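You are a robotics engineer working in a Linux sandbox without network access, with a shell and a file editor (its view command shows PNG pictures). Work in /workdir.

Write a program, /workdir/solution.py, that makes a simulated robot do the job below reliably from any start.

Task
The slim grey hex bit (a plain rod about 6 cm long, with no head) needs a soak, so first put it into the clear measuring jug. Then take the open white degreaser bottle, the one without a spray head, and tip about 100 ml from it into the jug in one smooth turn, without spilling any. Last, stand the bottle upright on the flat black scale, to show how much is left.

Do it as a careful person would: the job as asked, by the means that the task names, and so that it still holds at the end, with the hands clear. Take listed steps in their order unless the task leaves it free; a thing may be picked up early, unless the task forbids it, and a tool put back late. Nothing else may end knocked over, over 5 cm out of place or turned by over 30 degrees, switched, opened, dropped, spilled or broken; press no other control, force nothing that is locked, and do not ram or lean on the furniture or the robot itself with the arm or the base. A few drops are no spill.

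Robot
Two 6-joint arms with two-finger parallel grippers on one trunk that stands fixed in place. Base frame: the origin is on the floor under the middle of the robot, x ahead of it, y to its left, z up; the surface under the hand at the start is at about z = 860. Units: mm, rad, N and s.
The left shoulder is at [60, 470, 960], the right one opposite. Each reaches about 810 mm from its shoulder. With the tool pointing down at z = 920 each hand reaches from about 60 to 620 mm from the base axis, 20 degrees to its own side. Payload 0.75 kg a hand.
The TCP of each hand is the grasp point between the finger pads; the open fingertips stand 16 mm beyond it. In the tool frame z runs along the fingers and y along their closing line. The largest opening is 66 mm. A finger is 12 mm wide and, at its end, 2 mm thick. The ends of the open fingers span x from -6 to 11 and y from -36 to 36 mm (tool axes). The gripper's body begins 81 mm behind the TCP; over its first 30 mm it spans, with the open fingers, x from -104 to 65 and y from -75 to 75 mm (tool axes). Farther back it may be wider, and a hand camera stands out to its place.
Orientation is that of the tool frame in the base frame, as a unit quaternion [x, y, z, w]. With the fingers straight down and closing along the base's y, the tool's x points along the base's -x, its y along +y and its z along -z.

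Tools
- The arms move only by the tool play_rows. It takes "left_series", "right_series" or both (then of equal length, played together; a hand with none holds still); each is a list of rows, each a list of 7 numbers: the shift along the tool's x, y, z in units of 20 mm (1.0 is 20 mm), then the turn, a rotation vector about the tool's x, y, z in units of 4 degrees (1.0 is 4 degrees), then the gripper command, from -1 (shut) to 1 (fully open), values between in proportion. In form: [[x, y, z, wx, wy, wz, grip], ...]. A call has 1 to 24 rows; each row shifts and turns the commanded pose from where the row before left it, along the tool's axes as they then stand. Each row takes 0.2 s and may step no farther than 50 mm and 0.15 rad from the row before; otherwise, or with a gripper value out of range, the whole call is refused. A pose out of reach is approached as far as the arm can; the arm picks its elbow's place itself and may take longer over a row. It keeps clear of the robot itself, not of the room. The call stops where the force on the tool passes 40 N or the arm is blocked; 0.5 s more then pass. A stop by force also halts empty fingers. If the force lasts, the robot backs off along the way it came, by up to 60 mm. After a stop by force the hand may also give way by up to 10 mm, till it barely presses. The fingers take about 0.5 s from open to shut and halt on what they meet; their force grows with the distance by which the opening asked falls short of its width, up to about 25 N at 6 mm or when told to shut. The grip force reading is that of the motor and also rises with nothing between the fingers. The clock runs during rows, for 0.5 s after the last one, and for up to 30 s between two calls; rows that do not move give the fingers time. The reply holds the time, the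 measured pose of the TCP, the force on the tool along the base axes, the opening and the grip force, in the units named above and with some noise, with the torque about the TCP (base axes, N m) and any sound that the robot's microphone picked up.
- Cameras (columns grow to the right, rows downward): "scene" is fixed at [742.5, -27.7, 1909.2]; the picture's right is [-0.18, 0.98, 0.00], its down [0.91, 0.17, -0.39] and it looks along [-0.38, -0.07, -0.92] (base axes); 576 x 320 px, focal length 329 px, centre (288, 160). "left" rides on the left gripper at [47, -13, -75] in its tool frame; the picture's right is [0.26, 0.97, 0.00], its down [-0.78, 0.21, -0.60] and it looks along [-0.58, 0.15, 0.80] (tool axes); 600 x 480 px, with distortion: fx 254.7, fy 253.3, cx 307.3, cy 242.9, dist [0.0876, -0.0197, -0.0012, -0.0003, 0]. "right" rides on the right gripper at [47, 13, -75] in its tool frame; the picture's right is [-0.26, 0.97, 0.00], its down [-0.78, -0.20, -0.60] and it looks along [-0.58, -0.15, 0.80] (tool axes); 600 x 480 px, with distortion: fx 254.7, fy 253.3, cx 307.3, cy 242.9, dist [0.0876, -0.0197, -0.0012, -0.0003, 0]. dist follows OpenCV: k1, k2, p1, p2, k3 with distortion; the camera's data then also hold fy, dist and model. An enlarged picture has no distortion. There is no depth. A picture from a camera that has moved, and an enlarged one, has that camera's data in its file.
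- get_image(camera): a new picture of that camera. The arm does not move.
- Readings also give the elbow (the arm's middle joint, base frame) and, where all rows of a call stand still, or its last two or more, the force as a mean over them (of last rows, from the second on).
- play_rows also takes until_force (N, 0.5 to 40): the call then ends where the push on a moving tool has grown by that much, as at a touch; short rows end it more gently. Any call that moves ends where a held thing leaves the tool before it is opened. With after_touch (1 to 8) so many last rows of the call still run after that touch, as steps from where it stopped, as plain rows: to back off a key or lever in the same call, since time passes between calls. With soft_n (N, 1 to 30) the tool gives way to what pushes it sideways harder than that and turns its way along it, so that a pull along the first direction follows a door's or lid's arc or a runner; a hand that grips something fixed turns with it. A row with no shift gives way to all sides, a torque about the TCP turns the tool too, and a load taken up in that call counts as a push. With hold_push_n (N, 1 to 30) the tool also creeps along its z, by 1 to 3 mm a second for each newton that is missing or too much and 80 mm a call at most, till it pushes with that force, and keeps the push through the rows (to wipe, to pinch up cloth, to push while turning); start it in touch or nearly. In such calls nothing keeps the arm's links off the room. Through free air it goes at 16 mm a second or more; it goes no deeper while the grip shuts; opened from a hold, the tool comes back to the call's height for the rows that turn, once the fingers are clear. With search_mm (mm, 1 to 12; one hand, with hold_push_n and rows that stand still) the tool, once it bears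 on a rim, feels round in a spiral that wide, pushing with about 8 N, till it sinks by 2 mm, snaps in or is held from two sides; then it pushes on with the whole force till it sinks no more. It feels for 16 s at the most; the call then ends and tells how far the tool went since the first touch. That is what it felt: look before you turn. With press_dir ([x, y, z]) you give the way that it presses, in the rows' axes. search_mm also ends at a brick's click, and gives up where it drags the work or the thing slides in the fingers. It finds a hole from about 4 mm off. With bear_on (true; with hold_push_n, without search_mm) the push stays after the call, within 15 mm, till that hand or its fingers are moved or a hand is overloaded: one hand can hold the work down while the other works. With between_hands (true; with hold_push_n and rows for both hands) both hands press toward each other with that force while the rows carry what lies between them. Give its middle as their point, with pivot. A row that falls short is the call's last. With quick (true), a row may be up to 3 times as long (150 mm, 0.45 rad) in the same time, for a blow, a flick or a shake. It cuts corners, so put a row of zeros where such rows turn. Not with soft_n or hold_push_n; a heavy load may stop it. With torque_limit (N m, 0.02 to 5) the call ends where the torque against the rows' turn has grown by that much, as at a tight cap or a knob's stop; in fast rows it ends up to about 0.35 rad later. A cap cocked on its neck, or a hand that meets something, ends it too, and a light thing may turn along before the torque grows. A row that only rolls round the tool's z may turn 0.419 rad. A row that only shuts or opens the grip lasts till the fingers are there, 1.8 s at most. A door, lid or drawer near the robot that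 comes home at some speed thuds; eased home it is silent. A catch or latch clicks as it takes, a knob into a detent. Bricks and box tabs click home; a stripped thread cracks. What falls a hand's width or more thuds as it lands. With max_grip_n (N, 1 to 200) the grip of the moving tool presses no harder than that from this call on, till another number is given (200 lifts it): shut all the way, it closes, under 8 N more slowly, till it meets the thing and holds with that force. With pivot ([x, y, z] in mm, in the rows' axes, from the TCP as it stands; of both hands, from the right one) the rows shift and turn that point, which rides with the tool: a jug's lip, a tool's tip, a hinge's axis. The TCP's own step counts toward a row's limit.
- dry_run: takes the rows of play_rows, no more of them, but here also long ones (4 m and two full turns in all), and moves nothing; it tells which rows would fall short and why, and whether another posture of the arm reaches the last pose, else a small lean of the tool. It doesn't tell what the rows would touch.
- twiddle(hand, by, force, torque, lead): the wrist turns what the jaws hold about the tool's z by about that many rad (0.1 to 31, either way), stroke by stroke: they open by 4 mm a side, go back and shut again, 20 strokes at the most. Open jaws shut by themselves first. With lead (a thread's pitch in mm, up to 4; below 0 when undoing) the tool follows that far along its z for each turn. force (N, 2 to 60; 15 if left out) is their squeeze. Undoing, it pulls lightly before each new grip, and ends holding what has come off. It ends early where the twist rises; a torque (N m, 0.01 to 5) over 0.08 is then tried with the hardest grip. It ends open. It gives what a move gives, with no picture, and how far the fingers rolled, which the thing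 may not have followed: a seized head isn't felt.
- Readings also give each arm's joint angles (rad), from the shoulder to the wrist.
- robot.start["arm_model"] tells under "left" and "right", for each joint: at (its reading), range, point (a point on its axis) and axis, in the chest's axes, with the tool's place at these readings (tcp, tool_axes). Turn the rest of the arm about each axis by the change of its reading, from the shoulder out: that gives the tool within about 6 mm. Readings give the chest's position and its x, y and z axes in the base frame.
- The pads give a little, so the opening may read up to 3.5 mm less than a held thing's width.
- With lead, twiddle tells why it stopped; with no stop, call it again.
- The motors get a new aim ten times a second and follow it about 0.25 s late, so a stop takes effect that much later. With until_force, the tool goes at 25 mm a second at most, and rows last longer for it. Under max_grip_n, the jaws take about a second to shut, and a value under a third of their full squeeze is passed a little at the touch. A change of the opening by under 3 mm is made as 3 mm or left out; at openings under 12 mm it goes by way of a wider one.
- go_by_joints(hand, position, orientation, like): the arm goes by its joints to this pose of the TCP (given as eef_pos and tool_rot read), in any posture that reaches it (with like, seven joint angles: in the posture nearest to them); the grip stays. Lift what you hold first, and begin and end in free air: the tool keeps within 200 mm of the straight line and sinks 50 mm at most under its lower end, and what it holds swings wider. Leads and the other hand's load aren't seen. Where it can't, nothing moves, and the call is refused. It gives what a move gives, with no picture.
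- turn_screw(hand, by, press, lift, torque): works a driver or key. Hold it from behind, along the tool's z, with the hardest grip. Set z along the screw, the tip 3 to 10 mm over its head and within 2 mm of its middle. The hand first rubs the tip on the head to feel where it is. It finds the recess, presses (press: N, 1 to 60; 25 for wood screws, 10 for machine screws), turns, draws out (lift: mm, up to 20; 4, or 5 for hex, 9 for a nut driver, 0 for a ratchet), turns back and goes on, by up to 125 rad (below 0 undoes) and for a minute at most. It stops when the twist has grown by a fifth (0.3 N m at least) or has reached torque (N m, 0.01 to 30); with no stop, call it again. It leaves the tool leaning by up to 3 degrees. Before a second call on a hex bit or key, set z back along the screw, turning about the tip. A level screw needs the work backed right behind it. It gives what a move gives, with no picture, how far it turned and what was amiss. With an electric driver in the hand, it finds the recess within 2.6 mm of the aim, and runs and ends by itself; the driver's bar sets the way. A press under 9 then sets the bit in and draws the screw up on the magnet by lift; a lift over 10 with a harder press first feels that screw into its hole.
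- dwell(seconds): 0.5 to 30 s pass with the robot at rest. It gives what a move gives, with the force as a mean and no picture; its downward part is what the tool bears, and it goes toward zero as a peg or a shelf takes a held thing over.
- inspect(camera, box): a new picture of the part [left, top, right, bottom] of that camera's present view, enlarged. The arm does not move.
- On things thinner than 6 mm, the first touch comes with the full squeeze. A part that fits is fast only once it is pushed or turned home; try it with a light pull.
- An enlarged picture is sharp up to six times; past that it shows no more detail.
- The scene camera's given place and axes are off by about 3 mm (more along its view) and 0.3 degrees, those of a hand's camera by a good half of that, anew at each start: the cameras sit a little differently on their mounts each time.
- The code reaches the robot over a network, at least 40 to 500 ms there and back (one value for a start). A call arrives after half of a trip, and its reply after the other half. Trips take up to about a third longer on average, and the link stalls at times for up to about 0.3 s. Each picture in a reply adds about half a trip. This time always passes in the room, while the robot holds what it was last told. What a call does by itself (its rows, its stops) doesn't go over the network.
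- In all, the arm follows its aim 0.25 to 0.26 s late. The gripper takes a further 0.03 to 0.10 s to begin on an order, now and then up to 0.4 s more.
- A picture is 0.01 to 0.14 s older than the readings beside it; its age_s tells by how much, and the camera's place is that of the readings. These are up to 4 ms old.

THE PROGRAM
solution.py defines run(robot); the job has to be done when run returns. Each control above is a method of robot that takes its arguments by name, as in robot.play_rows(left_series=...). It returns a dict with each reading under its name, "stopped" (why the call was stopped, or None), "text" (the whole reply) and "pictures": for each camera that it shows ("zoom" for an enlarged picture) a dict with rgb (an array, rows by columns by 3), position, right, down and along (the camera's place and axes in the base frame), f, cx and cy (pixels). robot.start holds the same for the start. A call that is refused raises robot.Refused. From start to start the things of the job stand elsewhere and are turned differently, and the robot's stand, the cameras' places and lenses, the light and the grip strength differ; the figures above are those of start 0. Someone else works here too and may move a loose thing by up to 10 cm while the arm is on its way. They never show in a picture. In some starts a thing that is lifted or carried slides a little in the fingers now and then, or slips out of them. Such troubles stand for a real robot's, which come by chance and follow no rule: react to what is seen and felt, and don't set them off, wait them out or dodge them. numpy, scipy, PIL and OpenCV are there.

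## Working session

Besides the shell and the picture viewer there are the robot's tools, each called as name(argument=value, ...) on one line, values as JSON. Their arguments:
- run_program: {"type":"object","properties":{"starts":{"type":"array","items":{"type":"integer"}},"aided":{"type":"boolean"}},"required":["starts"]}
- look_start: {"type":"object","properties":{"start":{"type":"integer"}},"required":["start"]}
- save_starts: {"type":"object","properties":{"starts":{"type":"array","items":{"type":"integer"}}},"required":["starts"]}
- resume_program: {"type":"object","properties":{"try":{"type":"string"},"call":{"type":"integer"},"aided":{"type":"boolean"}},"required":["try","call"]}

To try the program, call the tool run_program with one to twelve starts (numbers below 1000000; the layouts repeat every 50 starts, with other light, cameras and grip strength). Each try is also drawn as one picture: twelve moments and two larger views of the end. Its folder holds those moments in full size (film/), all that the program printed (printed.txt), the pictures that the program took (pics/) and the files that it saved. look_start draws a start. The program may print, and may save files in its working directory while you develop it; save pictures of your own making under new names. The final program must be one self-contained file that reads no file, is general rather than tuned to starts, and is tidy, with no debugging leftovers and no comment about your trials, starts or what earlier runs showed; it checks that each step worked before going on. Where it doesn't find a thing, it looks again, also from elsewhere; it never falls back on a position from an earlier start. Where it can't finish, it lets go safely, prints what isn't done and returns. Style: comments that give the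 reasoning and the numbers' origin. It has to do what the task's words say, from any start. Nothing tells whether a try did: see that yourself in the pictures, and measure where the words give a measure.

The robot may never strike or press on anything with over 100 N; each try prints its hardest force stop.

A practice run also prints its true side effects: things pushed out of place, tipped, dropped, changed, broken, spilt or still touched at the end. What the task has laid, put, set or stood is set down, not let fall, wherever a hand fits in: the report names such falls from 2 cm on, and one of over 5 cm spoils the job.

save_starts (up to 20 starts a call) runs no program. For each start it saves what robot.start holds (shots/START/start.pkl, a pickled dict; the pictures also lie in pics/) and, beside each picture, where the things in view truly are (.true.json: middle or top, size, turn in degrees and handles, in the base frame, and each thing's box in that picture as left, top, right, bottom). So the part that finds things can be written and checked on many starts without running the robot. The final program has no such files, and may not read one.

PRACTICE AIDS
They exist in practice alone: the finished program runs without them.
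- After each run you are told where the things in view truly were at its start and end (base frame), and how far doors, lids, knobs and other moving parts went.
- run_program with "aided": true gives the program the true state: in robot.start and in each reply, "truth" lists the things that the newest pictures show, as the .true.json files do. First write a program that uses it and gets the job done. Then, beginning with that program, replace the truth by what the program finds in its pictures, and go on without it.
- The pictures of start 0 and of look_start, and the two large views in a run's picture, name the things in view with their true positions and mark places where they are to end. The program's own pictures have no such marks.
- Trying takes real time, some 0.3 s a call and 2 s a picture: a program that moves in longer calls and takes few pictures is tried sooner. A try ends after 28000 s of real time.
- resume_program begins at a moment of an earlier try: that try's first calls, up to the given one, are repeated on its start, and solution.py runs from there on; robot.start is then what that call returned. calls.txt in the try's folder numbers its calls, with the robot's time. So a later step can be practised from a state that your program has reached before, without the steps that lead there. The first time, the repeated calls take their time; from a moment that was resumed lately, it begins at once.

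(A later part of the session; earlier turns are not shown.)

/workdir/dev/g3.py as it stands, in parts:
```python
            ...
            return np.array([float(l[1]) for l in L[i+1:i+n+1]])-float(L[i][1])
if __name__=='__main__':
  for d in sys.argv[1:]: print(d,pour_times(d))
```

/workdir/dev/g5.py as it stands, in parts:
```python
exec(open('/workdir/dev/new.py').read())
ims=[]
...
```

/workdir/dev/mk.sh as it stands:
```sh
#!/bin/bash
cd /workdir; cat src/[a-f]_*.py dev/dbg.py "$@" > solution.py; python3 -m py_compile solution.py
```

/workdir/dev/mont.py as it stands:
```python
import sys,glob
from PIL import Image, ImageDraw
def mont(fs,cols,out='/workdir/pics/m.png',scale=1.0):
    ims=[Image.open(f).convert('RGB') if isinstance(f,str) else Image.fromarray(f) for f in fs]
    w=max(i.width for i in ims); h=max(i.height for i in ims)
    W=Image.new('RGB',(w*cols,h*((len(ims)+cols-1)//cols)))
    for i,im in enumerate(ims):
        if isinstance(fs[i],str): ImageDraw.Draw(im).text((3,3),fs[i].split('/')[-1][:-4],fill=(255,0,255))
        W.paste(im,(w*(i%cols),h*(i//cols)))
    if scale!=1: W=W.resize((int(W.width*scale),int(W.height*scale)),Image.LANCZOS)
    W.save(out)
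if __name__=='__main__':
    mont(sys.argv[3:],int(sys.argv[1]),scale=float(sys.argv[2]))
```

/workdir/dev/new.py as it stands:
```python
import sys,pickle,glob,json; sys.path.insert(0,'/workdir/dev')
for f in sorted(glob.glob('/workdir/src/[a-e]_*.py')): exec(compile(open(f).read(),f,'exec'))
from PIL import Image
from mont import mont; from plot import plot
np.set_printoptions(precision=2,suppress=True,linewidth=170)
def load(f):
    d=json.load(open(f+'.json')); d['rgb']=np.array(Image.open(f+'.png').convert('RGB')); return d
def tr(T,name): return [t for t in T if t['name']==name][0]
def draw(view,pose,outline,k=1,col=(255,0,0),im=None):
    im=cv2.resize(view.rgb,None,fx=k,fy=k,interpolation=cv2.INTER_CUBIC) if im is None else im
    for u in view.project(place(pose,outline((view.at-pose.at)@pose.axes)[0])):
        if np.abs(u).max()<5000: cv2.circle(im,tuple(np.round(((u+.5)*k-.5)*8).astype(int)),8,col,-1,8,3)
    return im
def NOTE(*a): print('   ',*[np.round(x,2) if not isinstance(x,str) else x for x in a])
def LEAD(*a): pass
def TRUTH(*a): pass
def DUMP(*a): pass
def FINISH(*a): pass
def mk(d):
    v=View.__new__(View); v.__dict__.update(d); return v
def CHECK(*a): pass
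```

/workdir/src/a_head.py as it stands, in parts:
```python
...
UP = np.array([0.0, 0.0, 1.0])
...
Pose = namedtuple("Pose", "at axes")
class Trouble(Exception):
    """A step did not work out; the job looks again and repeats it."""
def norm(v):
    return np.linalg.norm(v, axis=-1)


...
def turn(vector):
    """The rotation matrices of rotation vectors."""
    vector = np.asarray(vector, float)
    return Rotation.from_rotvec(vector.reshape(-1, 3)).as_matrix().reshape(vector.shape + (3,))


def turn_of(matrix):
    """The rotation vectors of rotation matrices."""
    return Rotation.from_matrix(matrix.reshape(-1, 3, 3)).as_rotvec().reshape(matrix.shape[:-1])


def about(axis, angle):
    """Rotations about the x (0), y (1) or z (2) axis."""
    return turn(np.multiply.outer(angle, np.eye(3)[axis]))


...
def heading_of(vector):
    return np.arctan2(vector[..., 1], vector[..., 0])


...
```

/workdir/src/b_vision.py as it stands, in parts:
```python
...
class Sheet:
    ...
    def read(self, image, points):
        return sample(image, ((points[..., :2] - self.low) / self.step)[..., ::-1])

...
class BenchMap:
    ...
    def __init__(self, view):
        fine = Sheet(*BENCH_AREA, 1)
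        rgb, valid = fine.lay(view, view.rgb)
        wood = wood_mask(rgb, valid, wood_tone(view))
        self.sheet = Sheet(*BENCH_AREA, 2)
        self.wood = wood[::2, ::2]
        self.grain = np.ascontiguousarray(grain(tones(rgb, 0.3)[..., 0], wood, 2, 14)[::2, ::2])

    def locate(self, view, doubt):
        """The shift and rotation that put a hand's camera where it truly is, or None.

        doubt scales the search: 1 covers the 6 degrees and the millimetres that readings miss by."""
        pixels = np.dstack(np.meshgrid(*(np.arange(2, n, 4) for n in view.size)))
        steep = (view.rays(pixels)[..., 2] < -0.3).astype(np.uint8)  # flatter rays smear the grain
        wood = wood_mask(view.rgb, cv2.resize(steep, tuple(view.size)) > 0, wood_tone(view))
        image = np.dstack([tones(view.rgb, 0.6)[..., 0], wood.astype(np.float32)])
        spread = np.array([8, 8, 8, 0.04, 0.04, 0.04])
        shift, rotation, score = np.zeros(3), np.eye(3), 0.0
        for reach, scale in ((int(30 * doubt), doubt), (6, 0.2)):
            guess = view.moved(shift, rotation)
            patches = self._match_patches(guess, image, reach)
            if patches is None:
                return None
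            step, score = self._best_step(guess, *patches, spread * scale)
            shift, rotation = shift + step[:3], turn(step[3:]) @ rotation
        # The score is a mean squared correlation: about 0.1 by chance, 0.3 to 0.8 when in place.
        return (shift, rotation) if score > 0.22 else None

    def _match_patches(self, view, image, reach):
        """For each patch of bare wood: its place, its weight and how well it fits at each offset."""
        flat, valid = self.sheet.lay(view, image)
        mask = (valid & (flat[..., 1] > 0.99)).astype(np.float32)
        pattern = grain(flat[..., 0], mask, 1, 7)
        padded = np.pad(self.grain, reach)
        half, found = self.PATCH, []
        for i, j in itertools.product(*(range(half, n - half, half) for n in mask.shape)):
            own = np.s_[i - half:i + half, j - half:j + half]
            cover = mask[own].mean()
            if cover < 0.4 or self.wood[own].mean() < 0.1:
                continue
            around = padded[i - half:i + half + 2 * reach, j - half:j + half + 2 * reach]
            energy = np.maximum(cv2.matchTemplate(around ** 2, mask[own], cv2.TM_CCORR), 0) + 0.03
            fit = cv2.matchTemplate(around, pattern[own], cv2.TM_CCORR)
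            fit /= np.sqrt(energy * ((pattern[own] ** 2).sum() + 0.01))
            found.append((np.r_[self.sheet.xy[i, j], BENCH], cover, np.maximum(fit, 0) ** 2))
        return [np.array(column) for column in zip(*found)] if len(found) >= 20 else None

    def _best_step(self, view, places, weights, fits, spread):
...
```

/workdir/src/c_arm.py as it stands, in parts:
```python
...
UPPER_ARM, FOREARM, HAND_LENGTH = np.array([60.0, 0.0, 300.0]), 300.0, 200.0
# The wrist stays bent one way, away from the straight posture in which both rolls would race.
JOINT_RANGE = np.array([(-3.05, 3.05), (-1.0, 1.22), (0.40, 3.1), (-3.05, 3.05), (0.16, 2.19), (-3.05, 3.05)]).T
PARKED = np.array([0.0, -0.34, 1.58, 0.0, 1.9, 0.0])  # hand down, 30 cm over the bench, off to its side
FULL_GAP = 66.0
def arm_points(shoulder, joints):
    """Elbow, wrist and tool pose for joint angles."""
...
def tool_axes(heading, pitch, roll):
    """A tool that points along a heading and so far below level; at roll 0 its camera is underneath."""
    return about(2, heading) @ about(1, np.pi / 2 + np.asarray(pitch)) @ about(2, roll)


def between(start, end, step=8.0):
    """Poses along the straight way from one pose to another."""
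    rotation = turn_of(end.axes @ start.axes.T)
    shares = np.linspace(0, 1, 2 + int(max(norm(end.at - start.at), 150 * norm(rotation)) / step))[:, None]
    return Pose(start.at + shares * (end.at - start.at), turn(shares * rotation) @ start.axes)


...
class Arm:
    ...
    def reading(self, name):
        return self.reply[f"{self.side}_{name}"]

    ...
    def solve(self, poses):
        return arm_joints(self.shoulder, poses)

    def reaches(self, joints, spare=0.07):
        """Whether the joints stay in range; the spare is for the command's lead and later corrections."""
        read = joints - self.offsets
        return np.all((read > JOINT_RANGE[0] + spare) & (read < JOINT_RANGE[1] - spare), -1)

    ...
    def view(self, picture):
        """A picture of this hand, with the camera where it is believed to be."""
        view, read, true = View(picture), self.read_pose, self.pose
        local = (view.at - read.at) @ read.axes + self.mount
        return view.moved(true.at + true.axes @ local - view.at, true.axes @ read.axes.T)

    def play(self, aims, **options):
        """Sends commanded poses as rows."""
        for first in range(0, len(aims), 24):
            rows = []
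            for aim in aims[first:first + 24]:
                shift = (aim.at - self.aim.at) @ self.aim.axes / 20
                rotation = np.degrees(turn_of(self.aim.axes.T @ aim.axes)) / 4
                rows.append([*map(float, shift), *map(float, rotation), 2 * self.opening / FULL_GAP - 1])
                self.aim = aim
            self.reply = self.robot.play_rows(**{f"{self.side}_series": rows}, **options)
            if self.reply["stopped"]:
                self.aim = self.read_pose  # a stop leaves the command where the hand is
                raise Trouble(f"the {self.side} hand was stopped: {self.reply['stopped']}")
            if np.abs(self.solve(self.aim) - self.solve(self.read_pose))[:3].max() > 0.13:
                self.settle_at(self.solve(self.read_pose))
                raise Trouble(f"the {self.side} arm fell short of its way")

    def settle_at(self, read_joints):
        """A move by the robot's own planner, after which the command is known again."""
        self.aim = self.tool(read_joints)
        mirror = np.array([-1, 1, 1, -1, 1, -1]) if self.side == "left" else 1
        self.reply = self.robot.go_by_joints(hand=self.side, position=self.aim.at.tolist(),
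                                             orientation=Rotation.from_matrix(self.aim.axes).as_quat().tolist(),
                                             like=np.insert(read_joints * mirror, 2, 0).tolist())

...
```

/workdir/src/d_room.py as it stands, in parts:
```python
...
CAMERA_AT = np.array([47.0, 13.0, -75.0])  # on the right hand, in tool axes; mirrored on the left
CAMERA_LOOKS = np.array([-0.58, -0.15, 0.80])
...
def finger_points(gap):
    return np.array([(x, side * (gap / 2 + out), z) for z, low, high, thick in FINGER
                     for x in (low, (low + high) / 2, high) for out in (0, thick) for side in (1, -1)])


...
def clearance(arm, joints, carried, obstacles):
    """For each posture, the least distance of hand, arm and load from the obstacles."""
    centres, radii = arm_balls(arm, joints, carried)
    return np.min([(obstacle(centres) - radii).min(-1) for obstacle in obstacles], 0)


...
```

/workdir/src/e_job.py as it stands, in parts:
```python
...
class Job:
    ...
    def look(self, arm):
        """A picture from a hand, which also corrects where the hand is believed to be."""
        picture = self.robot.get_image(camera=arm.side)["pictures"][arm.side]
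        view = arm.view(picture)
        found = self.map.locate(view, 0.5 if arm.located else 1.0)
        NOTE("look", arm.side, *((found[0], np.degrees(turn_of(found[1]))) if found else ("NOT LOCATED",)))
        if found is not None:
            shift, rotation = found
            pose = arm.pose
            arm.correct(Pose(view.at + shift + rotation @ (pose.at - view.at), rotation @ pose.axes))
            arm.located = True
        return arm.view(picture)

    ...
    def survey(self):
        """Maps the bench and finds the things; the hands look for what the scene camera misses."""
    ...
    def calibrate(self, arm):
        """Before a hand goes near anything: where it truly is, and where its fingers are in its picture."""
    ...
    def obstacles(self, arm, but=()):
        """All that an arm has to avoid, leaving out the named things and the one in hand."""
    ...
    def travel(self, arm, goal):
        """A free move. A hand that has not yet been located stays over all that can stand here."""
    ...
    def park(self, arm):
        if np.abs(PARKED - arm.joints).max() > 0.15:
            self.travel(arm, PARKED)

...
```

```bash
cd /workdir && python3 - <<'EOF'
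import re
def sub(f,a,b,n=1):
    s=open(f).read(); assert s.count(a)>=1,(f,a); open(f,'w').write(s.replace(a,b,n))
sub('src/b_vision.py',"""        return [np.array(column) for column in zip(*found)] if len(found) >= 20 else None
""","""        found = sorted(found, key=lambda patch: norm(patch[0] - view.at) / patch[1])[:400]  # near and whole ones
        return [np.array(column) for column in zip(*found)] if len(found) >= 20 else None
""")
sub('src/c_arm.py',"""# The wrist stays bent one way, away from the straight posture in which both rolls would race.
JOINT_RANGE = np.array([(-3.05, 3.05), (-1.0, 1.22), (0.40, 3.1), (-3.05, 3.05), (0.16, 2.19), (-3.05, 3.05)]).T
""","""# The wrist stays bent one way, away from the straight posture in which both rolls would race. The
# elbow stays bent too: near straight, its friction reads as a force that stops the arm in free air.
JOINT_RANGE = np.array([(-3.05, 3.05), (-1.0, 1.22), (0.63, 3.1), (-3.05, 3.05), (0.16, 2.19), (-3.05, 3.05)]).T
SPARE_SHARES = np.array([1, 1, 3.4, 1, 1, 1])  # at long reach, a few mm take much of the elbow's range
""")
sub('src/c_arm.py',"""        read = joints - self.offsets
        return np.all(""","""        read, spare = joints - self.offsets, spare * SPARE_SHARES
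        return np.all(""")
sub('src/c_arm.py',"""        \"\"\"Sends commanded poses as rows.\"\"\"
        for first""","""        \"\"\"Sends commanded poses as rows, with more between where a row may not step so far.\"\"\"
        aims = [Pose(*part) for last, aim in zip([self.aim, *aims], aims) for part in zip(*between(last, aim, 47, 320))][1::1]
        for first""")
EOF
cat > /tmp/p.py <<'EOF'
s=open('/workdir/src/c_arm.py').read()
a=s.index('    def play(self'); b=s.index('    def settle_at')
s=s[:a]+'''    def play(self, aims, **options):
        """Sends commanded poses as rows, with more in between where a row may not step so far."""
        aims = [Pose(*part) for last, aim in zip([self.aim, *aims], aims) for part in [*zip(*between(last, aim, 48, 330))][1:]]
        for first in range(0, len(aims), 24):
            batch = aims[first:first + 24]
            rows = [[*map(float, (aim.at - last.at) @ last.axes / 20),
                     *map(float, np.degrees(turn_of(last.axes.T @ aim.axes)) / 4), 2 * self.opening / FULL_GAP - 1]
                    for last, aim in zip([self.aim, *batch], batch)]
            self.reply, self.aim = self.robot.play_rows(**{f"{self.side}_series": rows}, **options), batch[-1]
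            FORCE(self)
            if self.reply["stopped"]:
                self.aim = self.read_pose  # a stop leaves the command where the hand is
                raise Trouble(f"the {self.side} hand was stopped: {self.reply['stopped']}")
            if np.abs(self.solve(self.aim) - self.solve(self.read_pose))[:3].max() > 0.16:
                self.settle_at(self.solve(self.read_pose))
                raise Trouble(f"the {self.side} arm fell short of its way")

'''+s[b:]
s=s.replace('''def between(start, end, step=8.0):
    """Poses along the straight way from one pose to another."""
    rotation = turn_of(end.axes @ start.axes.T)
    shares = np.linspace(0, 1, 2 + int(max(norm(end.at - start.at), 150 * norm(rotation)) / step))[:, None]''','''def between(start, end, step=8.0, lever=150.0):
    """Poses along the straight way from one pose to another; a turn counts as its arc at the lever's end."""
    rotation = turn_of(end.axes @ start.axes.T)
    shares = np.linspace(0, 1, 2 + int(max(norm(end.at - start.at), lever * norm(rotation)) / step))[:, None]''')
open('/workdir/src/c_arm.py','w').write(s)
EOF
python3 /tmp/p.py
cat >> dev/dbg.py <<'EOF'
MOVES=[]
def FORCE(arm): MOVES.append(dict(side=arm.side,t=arm.reply['t'],aim=arm.solve(arm.aim),read=arm.solve(arm.read_pose),force=np.array(arm.reading('force')),moment=np.array(arm.reading('moment')),gap=arm.gap,stopped=arm.reply['stopped']))
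LOOKS=[]
def LOOK(job,arm,view,found):
    pose=arm.pose; true=None
    if found is not None: true=(view.at+found[0]+found[1]@(pose.at-view.at),found[1]@pose.axes)
    LOOKS.append(dict(side=arm.side,t=arm.reply['t'],read=arm.solve(arm.read_pose),aim=arm.solve(arm.aim),believed=tuple(pose),true=true,mount=arm.mount.copy(),holding=job.holding,score=job.map.score,n=len(MOVES)))
_FIN=FINISH
def FINISH(job):
    pickle.dump((MOVES,LOOKS),open('moves.pkl','wb')); _FIN(job)
EOF
cat >> dev/new.py <<'EOF'
def FORCE(*a): pass
def LOOK(*a): pass
EOF
python3 - <<'EOF'
def sub(f,a,b,n=1):
    s=open(f).read(); assert s.count(a)>=1,(f,a); open(f,'w').write(s.replace(a,b,n))
sub('/workdir/src/e_job.py',"""        if found is not None:
            shift, rotation = found
""","""        LOOK(self, arm, view, found)
        if found is not None:
            shift, rotation = found
""")
sub('/workdir/src/b_vision.py',"""        # The score is a mean squared""","""        self.score = score  # DEV
        # The score is a mean squared""")
sub('/workdir/src/b_vision.py',"""        self.wood = wood[::2, ::2]
""","""        self.wood = wood[::2, ::2]
        self.score = 0  # DEV
""")
EOF
cat > dev/x3.py <<'EOF'
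def run(robot):
    job=Job(robot); job.survey(); rnd=np.random.default_rng(1)
    for arm in job.arms:
        job.calibrate(arm); n=0
        while n<45:
            at=np.array([rnd.uniform(280,620),rnd.uniform(-300,300),rnd.uniform(1040,1200)])
            kind=n//3%5
            h=heading_of(at-arm.shoulder)
            if kind==0: axes=tool_axes(h+rnd.uniform(-.8,.8),rnd.uniform(.8,1.5),0)
            elif kind in(1,2): axes=tool_axes(h+rnd.choice([-1,1])*rnd.uniform(.3,1.1),rnd.uniform(0,.2),np.pi)
            elif kind==3: axes=tool_axes(h+rnd.choice([-1,1])*rnd.uniform(.3,1.1),rnd.uniform(0,.3),rnd.choice([-1,1])*np.pi/2)
            else: axes=tool_axes(h+rnd.uniform(-.8,.8),rnd.uniform(.7,1.2),0)
            q=arm.solve(Pose(at,axes))
            hit=at+axes@CAMERA_AT; d=axes@CAMERA_LOOKS
            if not arm.reaches(q,0.075) or clearance(arm,q,finger_points(66),job.obstacles(arm))<45: continue
            n+=1
            try:
                job.travel(arm,q); arm.located=True
                _loc=job.map.locate
                job.map.locate=lambda v,d: _loc(v,0.9)
                job.look(arm); job.map.locate=_loc
            except Trouble as e: NOTE('TROUBLE',str(e))
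        job.park(arm)
    FINISH(job)
EOF
dev/mk.sh dev/x3.py && python3 dev/t.py 0.63 | cut -c1-3,50-
```

```text
 0  | l 735 438 714 n6y 171 033 | r 533 699 777 n6- 500 510 
 1  | l 681 448 714 n6y 230 083 | r 469 666 777 n6- 520 400 
 2  | l 646 409 674 n6y 161 234 | r 418 729 741 n6- 512 412 
 3  l 591 347 617 n6y 253 285 | r 477 725 814 n6- 510 310 
 4  | l 766 462 704 n6y 050 023 | r 542 724 882 n6- 500 510 
 5  | l 668 403 674 n6y 131 174 | r 426 670 741 n6- 522 402 
 6  | l 778 463 728 n6y 052 031 | r 553 821 848 n6- 500 500 
 7 .] | l 882 555 741 n0- 010 022 | r 405 539 674 n6y 514 532 
 8  | l 704 466 674 n6y 120 064 | r 377 624 741 n6- 522 422 
 9  | l 689 488 686 n6y 250 034 | r 470 712 811 n6- 500 410 
10  | l 677 372 674 n6y 364 164 | r 504 725 741 n6- 502 502 
11  | l 798 436 674 n6y 031 074 | r 435 663 741 n6- 512 522 
12  | l 708 409 714 n6y 253 133 | r 415 695 777 n6- 500 410 
13  l 661 420 660 n6y 351 184 | r 513 721 847 n6- 510 510 
14 .] | l 761 493 741 n1y 010 052 | r 451 572 674 n6- 534 534 
15  | l 752 417 674 n6y 021 074 | r 409 655 741 n6- 532 502 
16  | l 718 428 714 n6y 233 043 | r 428 668 777 n6- 500 410 
17  l 674 370 686 n6y 364 174 | r 546 713 811 n6- 510 500 
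18  | l 743 527 714 n6y 140 013 | r 523 666 777 n6- 500 520 
19  | l 798 505 714 n0- 032 043 | r 496 573 777 n6- 530 520 
```

run_program(starts=[2,8,53], aided=true)

```text
start 2: the program ran to its end; ended at 604 s after 250 calls; force stops 0; side effects: none; picture: runs/018_start2/film.png
truly, at the start (base frame, mm): long hex bit middle [306.0, -50.0, 865.0], turned -90.0 degrees; jug top [362.0, 194.0, 864.0], turned -74.0 degrees; degreaser bottle middle [303.0, -129.0, 954.0], turned -87.0 degrees; measuring jug middle [366.0, 180.0, 932.0], turned -74.0 degrees; kitchen scale pan top [588.0, 50.0, 878.0], turned -90.0 degrees; paint brush middle [505.0, -560.0, 868.0], turned -86.0 degrees; grease tin middle [535.0, -360.0, 871.0], turned -90.0 degrees; brake lever arm middle [474.0, 257.0, 867.0], turned to -0.0 degrees (shut 0.0, open 32.0); brake lever screw middle [473.0, 319.0, 881.0], turned to 0.0 degrees (shut -720.0, open 760.0); brake lever middle [488.0, 323.0, 868.0], turned -165.0 degrees; spare seat post middle [588.0, -654.0, 874.0], turned -90.0 degrees; sanding block middle [550.0, -240.0, 875.0], turned 0.0 degrees; bike bottle cap middle [700.0, -650.0, 1065.0], turned -82.0 degrees
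truly, at the end (base frame, mm): long hex bit middle [306.0, -50.0, 865.0], turned -90.0 degrees; jug top [362.0, 194.0, 864.0], turned -74.0 degrees; degreaser bottle middle [303.0, -129.0, 954.0], turned -87.0 degrees; measuring jug middle [366.0, 180.0, 932.0], turned -74.0 degrees; kitchen scale pan top [588.0, 50.0, 878.0], turned -90.0 degrees; paint brush middle [505.0, -560.0, 868.0], turned -86.0 degrees; stem bolt middle [549.0, 433.0, 905.0], turned to 0.0 degrees (shut -720.0, open 760.0); handlebar stem middle [536.0, 494.0, 880.0], turned -78.0 degrees; brake lever middle [488.0, 323.0, 868.0], turned -165.0 degrees; grease tin middle [535.0, -360.0, 871.0], turned -90.0 degrees; brake lever arm middle [474.0, 257.0, 867.0], turned to -0.0 degrees (shut 0.0, open 32.0); sponge middle [300.0, 800.0, 876.0]; spare seat post middle [588.0, -654.0, 874.0], turned -90.0 degrees; spare crank arm middle [621.0, 464.0, 870.0], turned -96.0 degrees; sanding block middle [550.0, -240.0, 875.0], turned 0.0 degrees; crank bolt middle [629.0, 545.0, 880.0], turned to 0.0 degrees (shut -720.0, open 760.0)
truly, parts that move: brake lever arm turns from 0 (shut) to 32 (open) degrees: -0 at the start, -0 to -0 on the way, -0 at the end; brake lever screw turns from -720 (shut) to 760 (open) degrees: 0 at the start, 0 to 0 on the way, 0 at the end; stem bolt turns from -720 (shut) to 760 (open) degrees: 0 at the start, 0 to 0 on the way, 0 at the end; rack clamp bolt turns from -720 (shut) to 760 (open) degrees: 0 at the start, 0 to 0 on the way, 0 at the end; kitchen scale tare button slides from 0 (shut) to 2 (open) mm: -0 at the start, -0 to -0 on the way, -0 at the end; front lamp button slides from 0 (shut) to 2 (open) mm: -0 at the start, -0 to -0 on the way, -0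 at the end; rear lamp button slides from 0 (shut) to 2 (open) mm: -0 at the start, -0 to -0 on the way, -0 at the end; spray bottle trigger turns from 0 (shut) to 20 (open) degrees: -0 at the start, -0 to -0 on the way, -0 at the end

start 8: the program ran to its end; ended at 609 s after 241 calls; force stops 0; side effects: none; picture: runs/018_start8/film.png
truly, at the start (base frame, mm): long hex bit middle [306.0, -50.0, 865.0], turned -90.0 degrees; jug top [333.0, 92.0, 864.0], turned 157.0 degrees; degreaser bottle middle [311.0, -188.0, 954.0], turned 49.0 degrees; measuring jug middle [320.0, 98.0, 932.0], turned 157.0 degrees; kitchen scale pan top [588.0, 50.0, 878.0], turned -90.0 degrees; stem bolt middle [549.0, 433.0, 905.0], turned to 0.0 degrees (shut -720.0, open 760.0); paint brush middle [505.0, -560.0, 868.0], turned -86.0 degrees; handlebar stem middle [536.0, 494.0, 880.0], turned -78.0 degrees; brake lever middle [488.0, 323.0, 868.0], turned -165.0 degrees; grease tin middle [535.0, -360.0, 871.0], turned -90.0 degrees; brake lever arm middle [474.0, 257.0, 867.0], turned to -0.0 degrees (shut 0.0, open 32.0); sponge middle [300.0, 800.0, 876.0]; spare crank arm middle [621.0, 464.0, 870.0], turned -96.0 degrees; crank bolt middle [629.0, 545.0, 880.0], turned to 0.0 degrees (shut -720.0, open 760.0); spare seat post middle [588.0, -654.0, 874.0], turned -90.0 degrees; sanding block middle [550.0, -240.0, 875.0], turned 0.0 degrees
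truly, at the end (base frame, mm): long hex bit middle [306.0, -50.0, 865.0], turned -90.0 degrees; jug top [333.0, 92.0, 864.0], turned 157.0 degrees; degreaser bottle middle [311.0, -188.0, 954.0], turned 49.0 degrees; measuring jug middle [320.0, 98.0, 932.0], turned 157.0 degrees; kitchen scale pan top [588.0, 50.0, 878.0], turned -90.0 degrees; stem bolt middle [549.0, 433.0, 905.0], turned to 0.0 degrees (shut -720.0, open 760.0); brake lever screw middle [473.0, 319.0, 881.0], turned to 0.0 degrees (shut -720.0, open 760.0); paint brush middle [505.0, -560.0, 868.0], turned -86.0 degrees; handlebar stem middle [536.0, 494.0, 880.0], turned -78.0 degrees; brake lever middle [488.0, 323.0, 868.0], turned -165.0 degrees; grease tin middle [535.0, -360.0, 871.0], turned -90.0 degrees; brake lever arm middle [474.0, 257.0, 867.0], turned to -0.0 degrees (shut 0.0, open 32.0); spare crank arm middle [621.0, 464.0, 870.0], turned -96.0 degrees; spare seat post middle [588.0, -654.0, 874.0], turned -90.0 degrees; sanding block middle [550.0, -240.0, 875.0], turned 0.0 degrees; crank bolt middle [629.0, 545.0, 880.0], turned to 0.0 degrees (shut -720.0, open 760.0)
truly, parts that move: stem bolt turns from -720 (shut) to 760 (open) degrees: 0 at the start, 0 to 0 on the way, 0 at the end; brake lever arm turns from 0 (shut) to 32 (open) degrees: -0 at the start, -0 to -0 on the way, -0 at the end; crank bolt turns from -720 (shut) to 760 (open) degrees: 0 at the start, 0 to 0 on the way, 0 at the end; brake lever screw turns from -720 (shut) to 760 (open) degrees: 0 at the start, 0 to 0 on the way, 0 at the end; kitchen scale tare button slides from 0 (shut) to 2 (open) mm: -0 at the start, -0 to -0 on the way, -0 at the end; rack clamp bolt turns from -720 (shut) to 760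 (open) degrees: 0 at the start, 0 to 0 on the way, 0 at the end; front lamp button slides from 0 (shut) to 2 (open) mm: -0 at the start, -0 to -0 on the way, -0 at the end; rear lamp button slides from 0 (shut) to 2 (open) mm: -0 at the start, -0 to -0 on the way, -0 at the end

start 53: the program ran to its end; ended at 582 s after 239 calls; force stops 0; side effects: none; picture: runs/018_start53/film.png
truly, at the start (base frame, mm): long hex bit middle [306.0, 50.0, 865.0], turned -90.0 degrees; jug top [297.0, 216.0, 864.0], turned -147.0 degrees; degreaser bottle middle [313.0, -65.0, 954.0], turned -136.0 degrees; measuring jug middle [285.0, 208.0, 932.0], turned -147.0 degrees; kitchen scale pan top [588.0, 150.0, 878.0], turned -90.0 degrees; paint brush middle [505.0, -460.0, 868.0], turned -86.0 degrees; spare seat post middle [588.0, -554.0, 874.0], turned -90.0 degrees; kitchen scale tare button middle [484.0, 95.0, 879.0], slid to -0.0 (shut 0.0, open 2.0); bike bottle cap middle [700.0, -550.0, 1065.0], turned -82.0 degrees; brake lever arm middle [474.0, 357.0, 867.0], turned to -0.0 degrees (shut 0.0, open 32.0); grease tin middle [535.0, -260.0, 871.0], turned -90.0 degrees; brake lever screw middle [473.0, 419.0, 881.0], turned to 0.0 degrees (shut -720.0, open 760.0); brake lever middle [488.0, 423.0, 868.0], turned -165.0 degrees
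truly, at the end (base frame, mm): long hex bit middle [306.0, 50.0, 865.0], turned -90.0 degrees; degreaser bottle middle [313.0, -65.0, 954.0], turned -136.0 degrees; measuring jug middle [325.0, 277.0, 932.0], turned -147.0 degrees; kitchen scale pan top [588.0, 150.0, 878.0], turned -90.0 degrees; brake lever screw middle [473.0, 419.0, 881.0], turned to 0.0 degrees (shut -720.0, open 760.0); brake lever middle [488.0, 423.0, 868.0], turned -165.0 degrees; paint brush middle [505.0, -460.0, 868.0], turned -86.0 degrees; brake lever arm middle [474.0, 357.0, 867.0], turned to -0.0 degrees (shut 0.0, open 32.0); stem bolt middle [549.0, 533.0, 905.0], turned to 0.0 degrees (shut -720.0, open 760.0); handlebar stem middle [536.0, 594.0, 880.0], turned -78.0 degrees; rag drawer middle [391.0, -410.0, 734.0], slid to 0.0 (shut 0.0, open 340.0); grease tin middle [535.0, -260.0, 871.0], turned -90.0 degrees; spare seat post middle [588.0, -554.0, 874.0], turned -90.0 degrees; rack clamp middle [599.0, 383.0, 867.0], turned -60.0 degrees; rack clamp bolt middle [608.0, 367.0, 879.0], turned to 0.0 degrees (shut -720.0, open 760.0)
truly, parts that move: kitchen scale tare button slides from 0 (shut) to 2 (open) mm: -0 at the start, -0 to -0 on the way, -0 at the end; brake lever arm turns from 0 (shut) to 32 (open) degrees: -0 at the start, -0 to -0 on the way, -0 at the end; brake lever screw turns from -720 (shut) to 760 (open) degrees: 0 at the start, 0 to 0 on the way, 0 at the end; rack clamp bolt turns from -720 (shut) to 760 (open) degrees: 0 at the start, 0 to 0 on the way, 0 at the end; stem bolt turns from -720 (shut) to 760 (open) degrees: 0 at the start, 0 to 0 on the way, 0 at the end; rear lamp button slides from 0 (shut) to 2 (open) mm: -0 at the start, -0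 to -0 on the way, -0 at the end; front lamp button slides from 0 (shut) to 2 (open) mm: -0 at the start, -0 to -0 on the way, -0 at the end; tube drawer slides from 0 (shut) to 340 (open) mm: 0 at the start, 0 to 0 on the way, 0 at the end
```

```bash
cd /workdir && cat > dev/k1.py <<'EOF'
exec(open('/workdir/dev/new.py').read())
def jac(sh,q):
    p=arm_points(sh,q)[2]; J=[]
    for d in np.eye(6)*1e-5:
        n=arm_points(sh,q+d)[2]; J.append(np.r_[n.at-p.at,turn_of(n.axes@p.axes.T)]/1e-5)
    return np.array(J).T
def torques(sh,q,load=0):
    def energy(q):
        e,w,t=arm_points(sh,q)
        return 9.81e-3*(0.9*(e[2]+sh[2])/2+0.8*(e[2]+w[2])/2+0.2*w[2]+0.55*(t.at+t.axes@[-10,0,-110])[2])
    return np.array([-(energy(q+d)-energy(q))/1e-5 for d in np.eye(6)*1e-5])
def data(d,side):
    M,L=pickle.load(open(f'runs/{d}/moves.pkl','rb')); sh=np.array([60,470 if side=='left' else -470,960.])
    out=[]
    for l in L:
        if l['side']==side and l['true'] is not None and l['score']>0.3:
            p=arm_points(sh,l['read'])[2]; at=l['true'][0]
            e=np.r_[at-p.at,turn_of(l['true'][1]@p.axes.T)]
            out.append((l['read'],e,jac(sh,l['read']),torques(sh,l['read']),l['aim']-l['read'],p.axes,l['score']))
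    return [np.array(c) for c in zip(*out[1:])]
W=np.array([1,1,1,200,200,200.])
if __name__=='__main__':
  for d in sys.argv[1:]:
    for side in('left','right'):
        Q,E,J,T,A,AX,S=data(d,side); print(d,side,len(Q),'raw',np.sqrt((E**2).mean(0))*[1,1,1,57,57,57])
        def fit(name,F,show=True):
            X=(F*W[:,None]).reshape(-1,F.shape[-1]); y=(E*W).ravel(); w=np.ones(len(y))
            for _ in range(5):
                c=np.linalg.solve((X.T*w)@X+np.eye(X.shape[1])*1e-1,(X.T*w)@y); r=y-X@c; w=np.repeat(1/(1+(r.reshape(-1,6)**2).mean(1)/25),6)
            r=r.reshape(-1,6)/W; print('  %-14s'%name,np.sqrt(np.average(r**2,0,w[::6]))*[1,1,1,57,57,57],(c*1000).round() if show else ''); return r
        base=np.tile(np.eye(6),(len(Q),1,1))
        fit('off',J)
        fit('off+tau',np.concatenate([J,J*T[:,None]],2))
        fit('off+sign',np.concatenate([J,J*np.tanh(T/0.03)[:,None]],2))
        fit('off+q',np.concatenate([J,J*Q[:,None]],2))
        fit('off+sincos',np.concatenate([J,J*np.sin(Q)[:,None],J*np.cos(Q)[:,None]],2),False)
        fit('off+lead',np.concatenate([J,J*np.sign(A-A.mean(0))[:,None]],2))
        tool=np.zeros((len(Q),6,6)); tool[:,:3,:3]=AX*1000; tool[:,3:,3:]=AX
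        fit('off+tau+frames',np.concatenate([J,J*T[:,None],base*[1000,1000,1000,1,1,1],tool],2),False)
        fit('off+t+s+frames',np.concatenate([J,J*T[:,None],J*np.tanh(T/0.03)[:,None],base*[1000,1000,1000,1,1,1],tool],2),False)
EOF
python3 dev/k1.py 018_start2 018_start8 018_start53
```

```text
018_start2 left 45 raw [12.4  17.96 10.99  3.63  3.32  2.08]
  off            [2.32 2.55 1.76 0.47 0.29 0.97] [ 45. -10.   3. -92.  -5.  23.]
  off+tau        [2.46 2.37 1.58 0.46 0.32 0.95] [ 45. -16. -20. -92.  -6.  24.  -0.   1.   6.   6.  -1.  21.]
  off+sign       [2.36 2.48 1.74 0.48 0.31 0.96] [ 45.  -5.   1. -91.  -5.  24.  -0.  -5.   1.   2.  -0.   5.]
  off+q          [2.34 2.41 1.51 0.44 0.32 0.94] [ 48. -12.  15. -93.  -1.  25.   3.   1.  -6.  -0.  -5.  -3.]
  off+sincos     [2.34 2.39 1.54 0.45 0.31 0.91] 
  off+lead       [2.25 2.52 1.74 0.47 0.29 0.97] [ 45. -10.   3. -93.  -5.  23.  -1.  -0.  -1.  -2.  -1.  -2.]
  off+tau+frames [1.11 1.17 1.32 0.16 0.22 0.15] 
  off+t+s+frames [1.09 1.17 1.3  0.15 0.23 0.15] 
018_start2 right 27 raw [8.55 6.65 2.5  1.12 1.03 1.39]
  off            [1.81 2.86 2.11 0.29 0.33 0.46] [-11.  26. -31.   9.  30. -32.]
  off+tau        [1.74 2.86 1.59 0.34 0.33 0.45] [-11.  35. -56.  10.  28. -33.   0.  -2.   7.  -5.  -7. -15.]
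  off+sign       [1.79 2.86 2.07 0.32 0.31 0.45] [-11.  13. -16.   9.  30. -32.   0.  13. -16.  -2.   0.  -0.]
  off+q          [1.44 2.45 1.52 0.32 0.35 0.47] [ -2.  28. -37.   9.  23. -32. -12.  -8.   4.   0.   3.   2.]
  off+sincos     [1.41 2.45 1.5  0.32 0.34 0.47] 
  off+lead       [1.76 2.81 1.86 0.3  0.34 0.47] [-11.  27. -31.   9.  30. -32.  -0.  -1.  -2.  -1.  -0.  -1.]
  off+tau+frames [1.06 2.15 1.21 0.23 0.2  0.22] 
  off+t+s+frames [1.04 2.15 1.21 0.23 0.21 0.22] 
018_start8 left 45 raw [11.27  9.21  9.59  2.42  3.09  2.38]
  off            [2.33 2.42 1.97 0.24 0.47 0.71] [-30. -11.  21.  69. -19. -92.]
  off+tau        [2.24 2.53 1.35 0.25 0.46 0.71] [-29. -20.  -9.  69. -20. -92.  -0.   1.   9.   6.  -3.  20.]
  off+sign       [2.33 2.43 1.96 0.22 0.47 0.71] [-29.  -6.  10.  69. -19. -92.  -0.  -6.  10.   1.  -0.   3.]
  off+q          [2.21 2.25 1.34 0.27 0.46 0.72] [-26. -13.  36.  69. -16. -93.   5.   1.  -9.  -2.  -2.  -1.]
  off+sincos     [2.23 2.16 1.34 0.27 0.45 0.71] 
  off+lead       [2.28 2.41 1.89 0.21 0.47 0.67] [-30. -11.  21.  70. -18. -93.  -2.  -0.  -2.  -1.  -3.   0.]
  off+tau+frames [1.25 1.54 1.17 0.21 0.18 0.15] 
  off+t+s+frames [1.26 1.53 1.17 0.21 0.18 0.15] 
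018_start8 right 44 raw [3.88 4.36 2.42 0.46 0.56 0.75]
  off            [1.27 1.41 1.57 0.15 0.29 0.33] [  9.  -7.  12.   7. -16.  -9.]
  off+tau        [1.25 1.38 1.57 0.15 0.29 0.33] [  9.  -7.  -8.   7. -16.  -9.   0.   0.   6.   1.   2.  24.]
  off+sign       [1.27 1.41 1.57 0.15 0.29 0.33] [  9.  -3.   6.   7. -16.  -9.   0.  -3.   6.   0.   0.   1.]
  off+q          [1.26 1.36 1.51 0.15 0.28 0.34] [  8.  -8.  19.   7. -12.  -9.   1.  -2.  -3.   0.  -5.  -1.]
  off+sincos     [1.21 1.33 1.4  0.16 0.29 0.32] 
  off+lead       [1.26 1.41 1.55 0.16 0.29 0.33] [  9.  -7.  12.   8. -16.  -9.  -0.   0.   0.  -0.  -0.   1.]
  off+tau+frames [0.82 1.17 1.24 0.14 0.17 0.15] 
  off+t+s+frames [0.82 1.16 1.24 0.14 0.17 0.15] 
018_start53 left 27 raw [6.   1.48 2.65 1.3  1.   1.37]
  off            [1.69 1.8  2.06 0.19 0.2  0.27] [  7.  19. -20.  -2.   8.  41.]
  off+tau        [1.52 1.86 1.81 0.25 0.14 0.28] [  6.  24. -29.  -1.   9.  41.  -0.  -1.   3.  -7. -14.  49.]
  off+sign       [1.6  1.76 2.04 0.23 0.14 0.29] [ 6.  9. -9. -2.  8. 41. -0.  9. -9. -2. -2.  3.]
  off+q          [0.93 1.61 1.79 0.22 0.13 0.3 ] [ -2.  18. -12.  -1.   8.  41. -12.  -8.  -3.   3.  -4.  -1.]
  off+sincos     [1.   1.54 1.61 0.25 0.16 0.29] 
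  off+lead       [1.53 1.92 1.8  0.22 0.2  0.27] [  7.  20. -21.  -2.   8.  41.   0.  -2.  -0.  -1.  -2.  -1.]
  off+tau+frames [0.89 1.19 1.55 0.11 0.12 0.1 ] 
  off+t+s+frames [0.89 1.19 1.53 0.12 0.12 0.1 ] 
018_start53 right 38 raw [7.62 4.42 7.71 3.84 3.32 2.91]
  off            [1.7  1.6  2.39 0.37 0.27 0.35] [-14.  -3.   0.  24. -10.  81.]
  off+tau        [1.67 1.65 2.24 0.35 0.3  0.33] [-15.  -1.  19.  26.  -8.  80.   0.  -0.  -6.   8.   1.  27.]
  off+sign       [1.69 1.65 2.36 0.35 0.29 0.34] [-14.  -2.  -0.  25. -10.  81.   0.  -2.  -0.   2.  -0.   1.]
  off+q          [1.64 1.62 2.33 0.33 0.28 0.34] [-13.  -3.   1.  25. -10.  81.  -2.  -2.  -1.  -2.   0.  -2.]
  off+sincos     [1.67 1.64 2.34 0.33 0.26 0.32] 
  off+lead       [1.69 1.56 2.37 0.36 0.3  0.33] [-15.  -3.   0.  25. -10.  81.   1.   0.   0.  -0.   1.   2.]
  off+tau+frames [1.74 1.32 2.12 0.22 0.24 0.18] 
  off+t+s+frames [1.72 1.31 2.11 0.22 0.25 0.18] 
```

```bash
cd /workdir && cat > dev/k2.py <<'EOF'
exec(open('/workdir/dev/new.py').read())
from scipy.optimize import least_squares
sys.argv,args=sys.argv[:1],sys.argv[1:]
exec(open('/workdir/dev/k1.py').read().split("if __name__")[0])
def fk(sh,q,p,T):
    g=lambda k,n=3:p.get(k,np.zeros(n))
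    q=(q+g('off',6)+T*g('tau',6)).T
    R=turn(g('brot'))@about(2,q[0])@turn(g('r01'))@about(1,q[1])@about(2,g('lock',1)[0])@turn(g('r12'))
    el=sh+g('bpos')*200+R@(UPPER_ARM+g('len',3)[0]*200*UP)
    F=R@about(1,q[2])@turn(g('r23')); w=el+(FOREARM+g('len',3)[1]*200)*F[...,2]
    A=F@about(2,q[3])@turn(g('r34'))@about(1,q[4])@turn(g('r45'))@about(2,q[5])
    return w+(HAND_LENGTH+g('len',3)[2]*200)*A[...,2]+A@(g('tpos')*200),A@turn(g('trot'))
N=dict(off=6,tau=6,lock=1)
for d in args:
  for side in('left','right'):
    M,L=pickle.load(open(f'runs/{d}/moves.pkl','rb')); sh=np.array([60,470 if side=='left' else -470,960.])
    L=[l for l in L if l['side']==side and l['true'] is not None and l['score']>0.3][1:]
    Q=np.array([l['read'] for l in L]); P=np.array([l['true'][0] for l in L]); A=np.array([l['true'][1] for l in L]); T=np.array([torques(sh,q) for q in Q])
    print(d,side,len(Q))
    for keys in ('off','off lock','off brot','off trot','off lock tau','off lock bpos','off lock tpos','off lock bpos tpos','off lock bpos brot tpos trot','off lock bpos brot tpos trot tau len'):
        ks=keys.split(); ns=[N.get(k,3) for k in ks]
        def par(x): return dict(zip(ks,np.split(x,np.cumsum(ns)[:-1])))
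        def res(x):
            at,ax=fk(sh,Q,par(x),T); return np.r_[np.c_[P-at,200*turn_of(A@np.swapaxes(ax,1,2))].ravel(),x*20]
        s=least_squares(res,np.zeros(sum(ns)),loss='soft_l1',f_scale=3); r=s.fun[:6*len(Q)].reshape(-1,6)
        print('  %-38s'%keys,1.48*np.median(np.abs(r),0)*[1,1,1,.286,.286,.286],(s.x*1000).round() if len(s.x)<14 else '')
EOF
python3 dev/k2.py 018_start2 018_start8 018_start53
```

```text
018_start2 left 45
  off                                    [3.02 2.99 1.7  0.55 0.24 1.47] [ 46.  -7.   1. -93.  -4.  22.]
  off lock                               [3.07 3.   1.66 0.55 0.25 1.46] [ 47.  -7.   1. -92.  -4.  22.  -1.]
  off brot                               [1.36 1.4  1.63 0.25 0.26 0.56] [ 20.  -7.   2. -83.  -3.  31. -17.  14.  20.]
  off trot                               [3.09 3.01 1.74 0.56 0.24 1.48] [ 46.  -8.   2. -93.  -4.  11.  -0.   2.  11.]
  off lock tau                           [3.24 2.76 1.51 0.49 0.22 1.43] [ 45. -14. -21. -93.  -4.  23.   1.  -0.   1.   6.   2.   7.  10.]
  off lock bpos                          [1.39 1.95 1.5  0.18 0.23 0.19] [ 30.  -0.  -9. -93.   0.  17.  -3.  28.  52.  -2.]
  off lock tpos                          [2.43 2.98 1.5  0.55 0.28 1.44] [ 46.  -9.   3. -92.  -5.  22.  -0.   2.  -3.   3.]
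  off lock bpos tpos                     [1.39 1.63 1.53 0.21 0.26 0.18] [ 27.   0.  -9. -93.  -0.  17.  -1.  29.  53.  -4.   5.  -4.  -1.]
  off lock bpos brot tpos trot           [1.27 1.49 1.12 0.15 0.21 0.17] 
  off lock bpos brot tpos trot tau len   [1.33 1.55 1.17 0.11 0.19 0.16] 
018_start2 right 27
  off                                    [2.02 2.32 1.47 0.23 0.38 0.54] [-11.  26. -32.   9.  30. -31.]
  off lock                               [1.9  2.31 1.47 0.26 0.42 0.54] [-14.  26. -32.   8.  30. -31.   3.]
  off brot                               [1.57 1.45 1.92 0.56 0.42 0.29] [ -5.   7. -32.   6.  30. -34.  -8.  19.  -5.]
  off trot                               [1.9  2.19 1.47 0.26 0.27 0.47] [-11.  26. -32.   8.  30. -15.  -3.  -0. -15.]
  off lock tau                           [1.93 2.35 0.86 0.21 0.34 0.56] [-13.  35. -49.   8.  29. -32.   3.   0.  -2.   5.  -4.  -2. -44.]
  off lock bpos                          [0.86 1.2  0.86 0.19 0.15 0.19] [  2.   1.  -1.  11.  26. -29.  -5.  48.   7.  -0.]
  off lock tpos                          [1.65 2.67 1.55 0.25 0.55 0.61] [-12.  21. -28.   8.  28. -31.   1.  -1.   3.  10.]
  off lock bpos tpos                     [0.64 0.95 0.68 0.17 0.14 0.18] [  3.  -1.   1.  10.  26. -28.  -5.  52.   9.  -4.  -2.   4.  -3.]
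  off lock bpos brot tpos trot           [0.74 0.96 0.76 0.11 0.1  0.07] 
  off lock bpos brot tpos trot tau len   [0.76 0.83 0.72 0.11 0.13 0.08] 
018_start8 left 45
  off                                    [2.57 2.59 1.55 0.17 0.63 0.96] [-30. -10.  19.  71. -16. -94.]
  off lock                               [2.62 2.31 1.38 0.19 0.6  0.96] [-26. -10.  20.  71. -17. -94.  -5.]
  off brot                               [1.91 1.79 2.11 0.39 0.32 0.54] [-13.  -4.  19.  65. -16. -98.   6. -13. -13.]
  off trot                               [2.64 2.7  1.4  0.17 0.64 0.86] [-30.  -9.  19.  72. -15. -47.   5.  -0. -47.]
  off lock tau                           [2.41 2.64 0.92 0.19 0.63 0.9 ] [-27. -17.  -4.  71. -18. -94.  -4.  -0.   1.   7.   3.   1.  12.]
  off lock bpos                          [0.8  1.19 1.19 0.2  0.16 0.19] [-17.   3.   1.  71. -13. -89.   0. -43. -16.  -5.]
  off lock tpos                          [2.48 2.06 1.3  0.24 0.71 1.15] [-26.  -6.  16.  71. -15. -94.  -4.  -0.  -1.  -8.]
  off lock bpos tpos                     [0.81 0.99 1.23 0.2  0.15 0.21] [-17.   3.   2.  71. -12. -89.   1. -42. -16.  -6.  -2.  -1.  -1.]
  off lock bpos brot tpos trot           [1.04 0.81 0.91 0.16 0.11 0.11] 
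  off lock bpos brot tpos trot tau len   [0.69 0.86 0.82 0.16 0.09 0.08] 
018_start8 right 44
  off                                    [1.28 1.15 1.15 0.11 0.29 0.47] [  9.  -7.  12.   7. -16.  -9.]
  off lock                               [1.29 1.15 1.16 0.11 0.29 0.47] [  9.  -7.  12.   7. -16.  -9.  -0.]
  off brot                               [1.25 0.81 1.24 0.15 0.25 0.26] [  4.  -5.  12.  10. -16.  -8.  -3.  -5.   4.]
  off trot                               [1.37 1.21 1.12 0.12 0.28 0.45] [  8.  -7.  12.   8. -15.  -5.   1.  -2.  -5.]
  off lock tau                           [1.24 1.2  1.31 0.12 0.32 0.45] [  8.  -8.  -5.   7. -16.  -9.   0.   0.   0.   5.   0.   1.  19.]
  off lock bpos                          [0.78 0.81 1.   0.11 0.13 0.15] [  2.  -4.   6.   7. -15. -11.   0. -16.  11.  -4.]
  off lock tpos                          [1.04 1.12 0.89 0.1  0.31 0.49] [  9.  -5.  10.   7. -16. -10.  -0.   5.  -2.  -3.]
  off lock bpos tpos                     [0.62 0.87 0.97 0.12 0.15 0.15] [  3.  -4.   6.   8. -14. -11.  -1. -12.  14.  -8.   5.  -2.  -5.]
  off lock bpos brot tpos trot           [0.65 0.87 1.02 0.1  0.11 0.08] 
  off lock bpos brot tpos trot tau len   [0.62 0.8  1.04 0.11 0.1  0.1 ] 
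018_start53 left 27
  off                                    [2.1  2.37 1.94 0.23 0.17 0.26] [  6.  19. -20.  -1.   8.  41.]
  off lock                               [1.81 2.24 1.9  0.2  0.21 0.27] [ -2.  19. -20.  -1.   8.  41.   9.]
  off brot                               [1.45 1.94 1.96 0.2  0.25 0.15] [  3.   9. -21.   0.   8.  42.   5.   9.   3.]
  off trot                               [2.04 2.35 2.06 0.23 0.15 0.27] [  6.  19. -21.  -1.   9.  20.   1.  -2.  20.]
  off lock tau                           [1.61 2.19 1.17 0.29 0.14 0.27] [ -2.  24. -28.  -1.   9.  40.   9.  -0.  -1.   3.  -9. -14.  19.]
  off lock bpos                          [0.76 1.28 0.97 0.14 0.15 0.17] [ 2.  2. -4. -0.  7. 37. -1. 30. -7. -6.]
  off lock tpos                          [0.98 1.79 1.83 0.11 0.3  0.2 ] [  2.  12. -16.  -1.   6.  41.   4.  -2.   1.  15.]
  off lock bpos tpos                     [0.79 1.29 1.39 0.1  0.14 0.13] [ 2.  3. -4. -1.  6. 38. -1. 27. -5. -3.  2.  0.  4.]
  off lock bpos brot tpos trot           [0.8  1.31 0.76 0.13 0.1  0.13] 
  off lock bpos brot tpos trot tau len   [0.75 1.06 0.87 0.14 0.11 0.14] 
018_start53 right 38
  off                                    [0.68 1.26 1.36 0.4  0.21 0.43] [-14.  -3.   0.  24. -10.  81.]
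  off lock                               [0.65 1.31 1.37 0.41 0.21 0.43] [-13.  -3.   0.  24. -10.  81.  -1.]
  off brot                               [0.79 0.6  1.12 0.12 0.22 0.11] [ -6. -12.  -0.  21. -10.  78.   1.  13.  -6.]
  off trot                               [0.73 1.23 1.31 0.31 0.14 0.48] [-14.  -2.  -0.  23. -10.  41.  -3.  -2.  41.]
  off lock tau                           [0.9  1.1  1.01 0.44 0.17 0.38] [-13.  -0.  10.  25.  -9.  81.  -2.  -0.  -0.  -3.   9.  -1.  -2.]
  off lock bpos                          [1.   1.16 1.2  0.25 0.21 0.12] [ -9.  -7.   1.  25. -10.  84.   1.  14. -10. -10.]
  off lock tpos                          [1.16 1.45 1.27 0.36 0.17 0.45] [-13.  -5.   2.  25. -10.  81.  -2.  -4.  -4.   3.]
  off lock bpos tpos                     [1.28 1.08 1.13 0.24 0.2  0.1 ] [ -9.  -5.  -1.  26. -10.  83.   1.   9. -17.  -6.  -4.  -5.   6.]
  off lock bpos brot tpos trot           [1.03 0.82 0.76 0.08 0.1  0.13] 
  off lock bpos brot tpos trot tau len   [0.89 0.88 0.81 0.09 0.13 0.14] 
```

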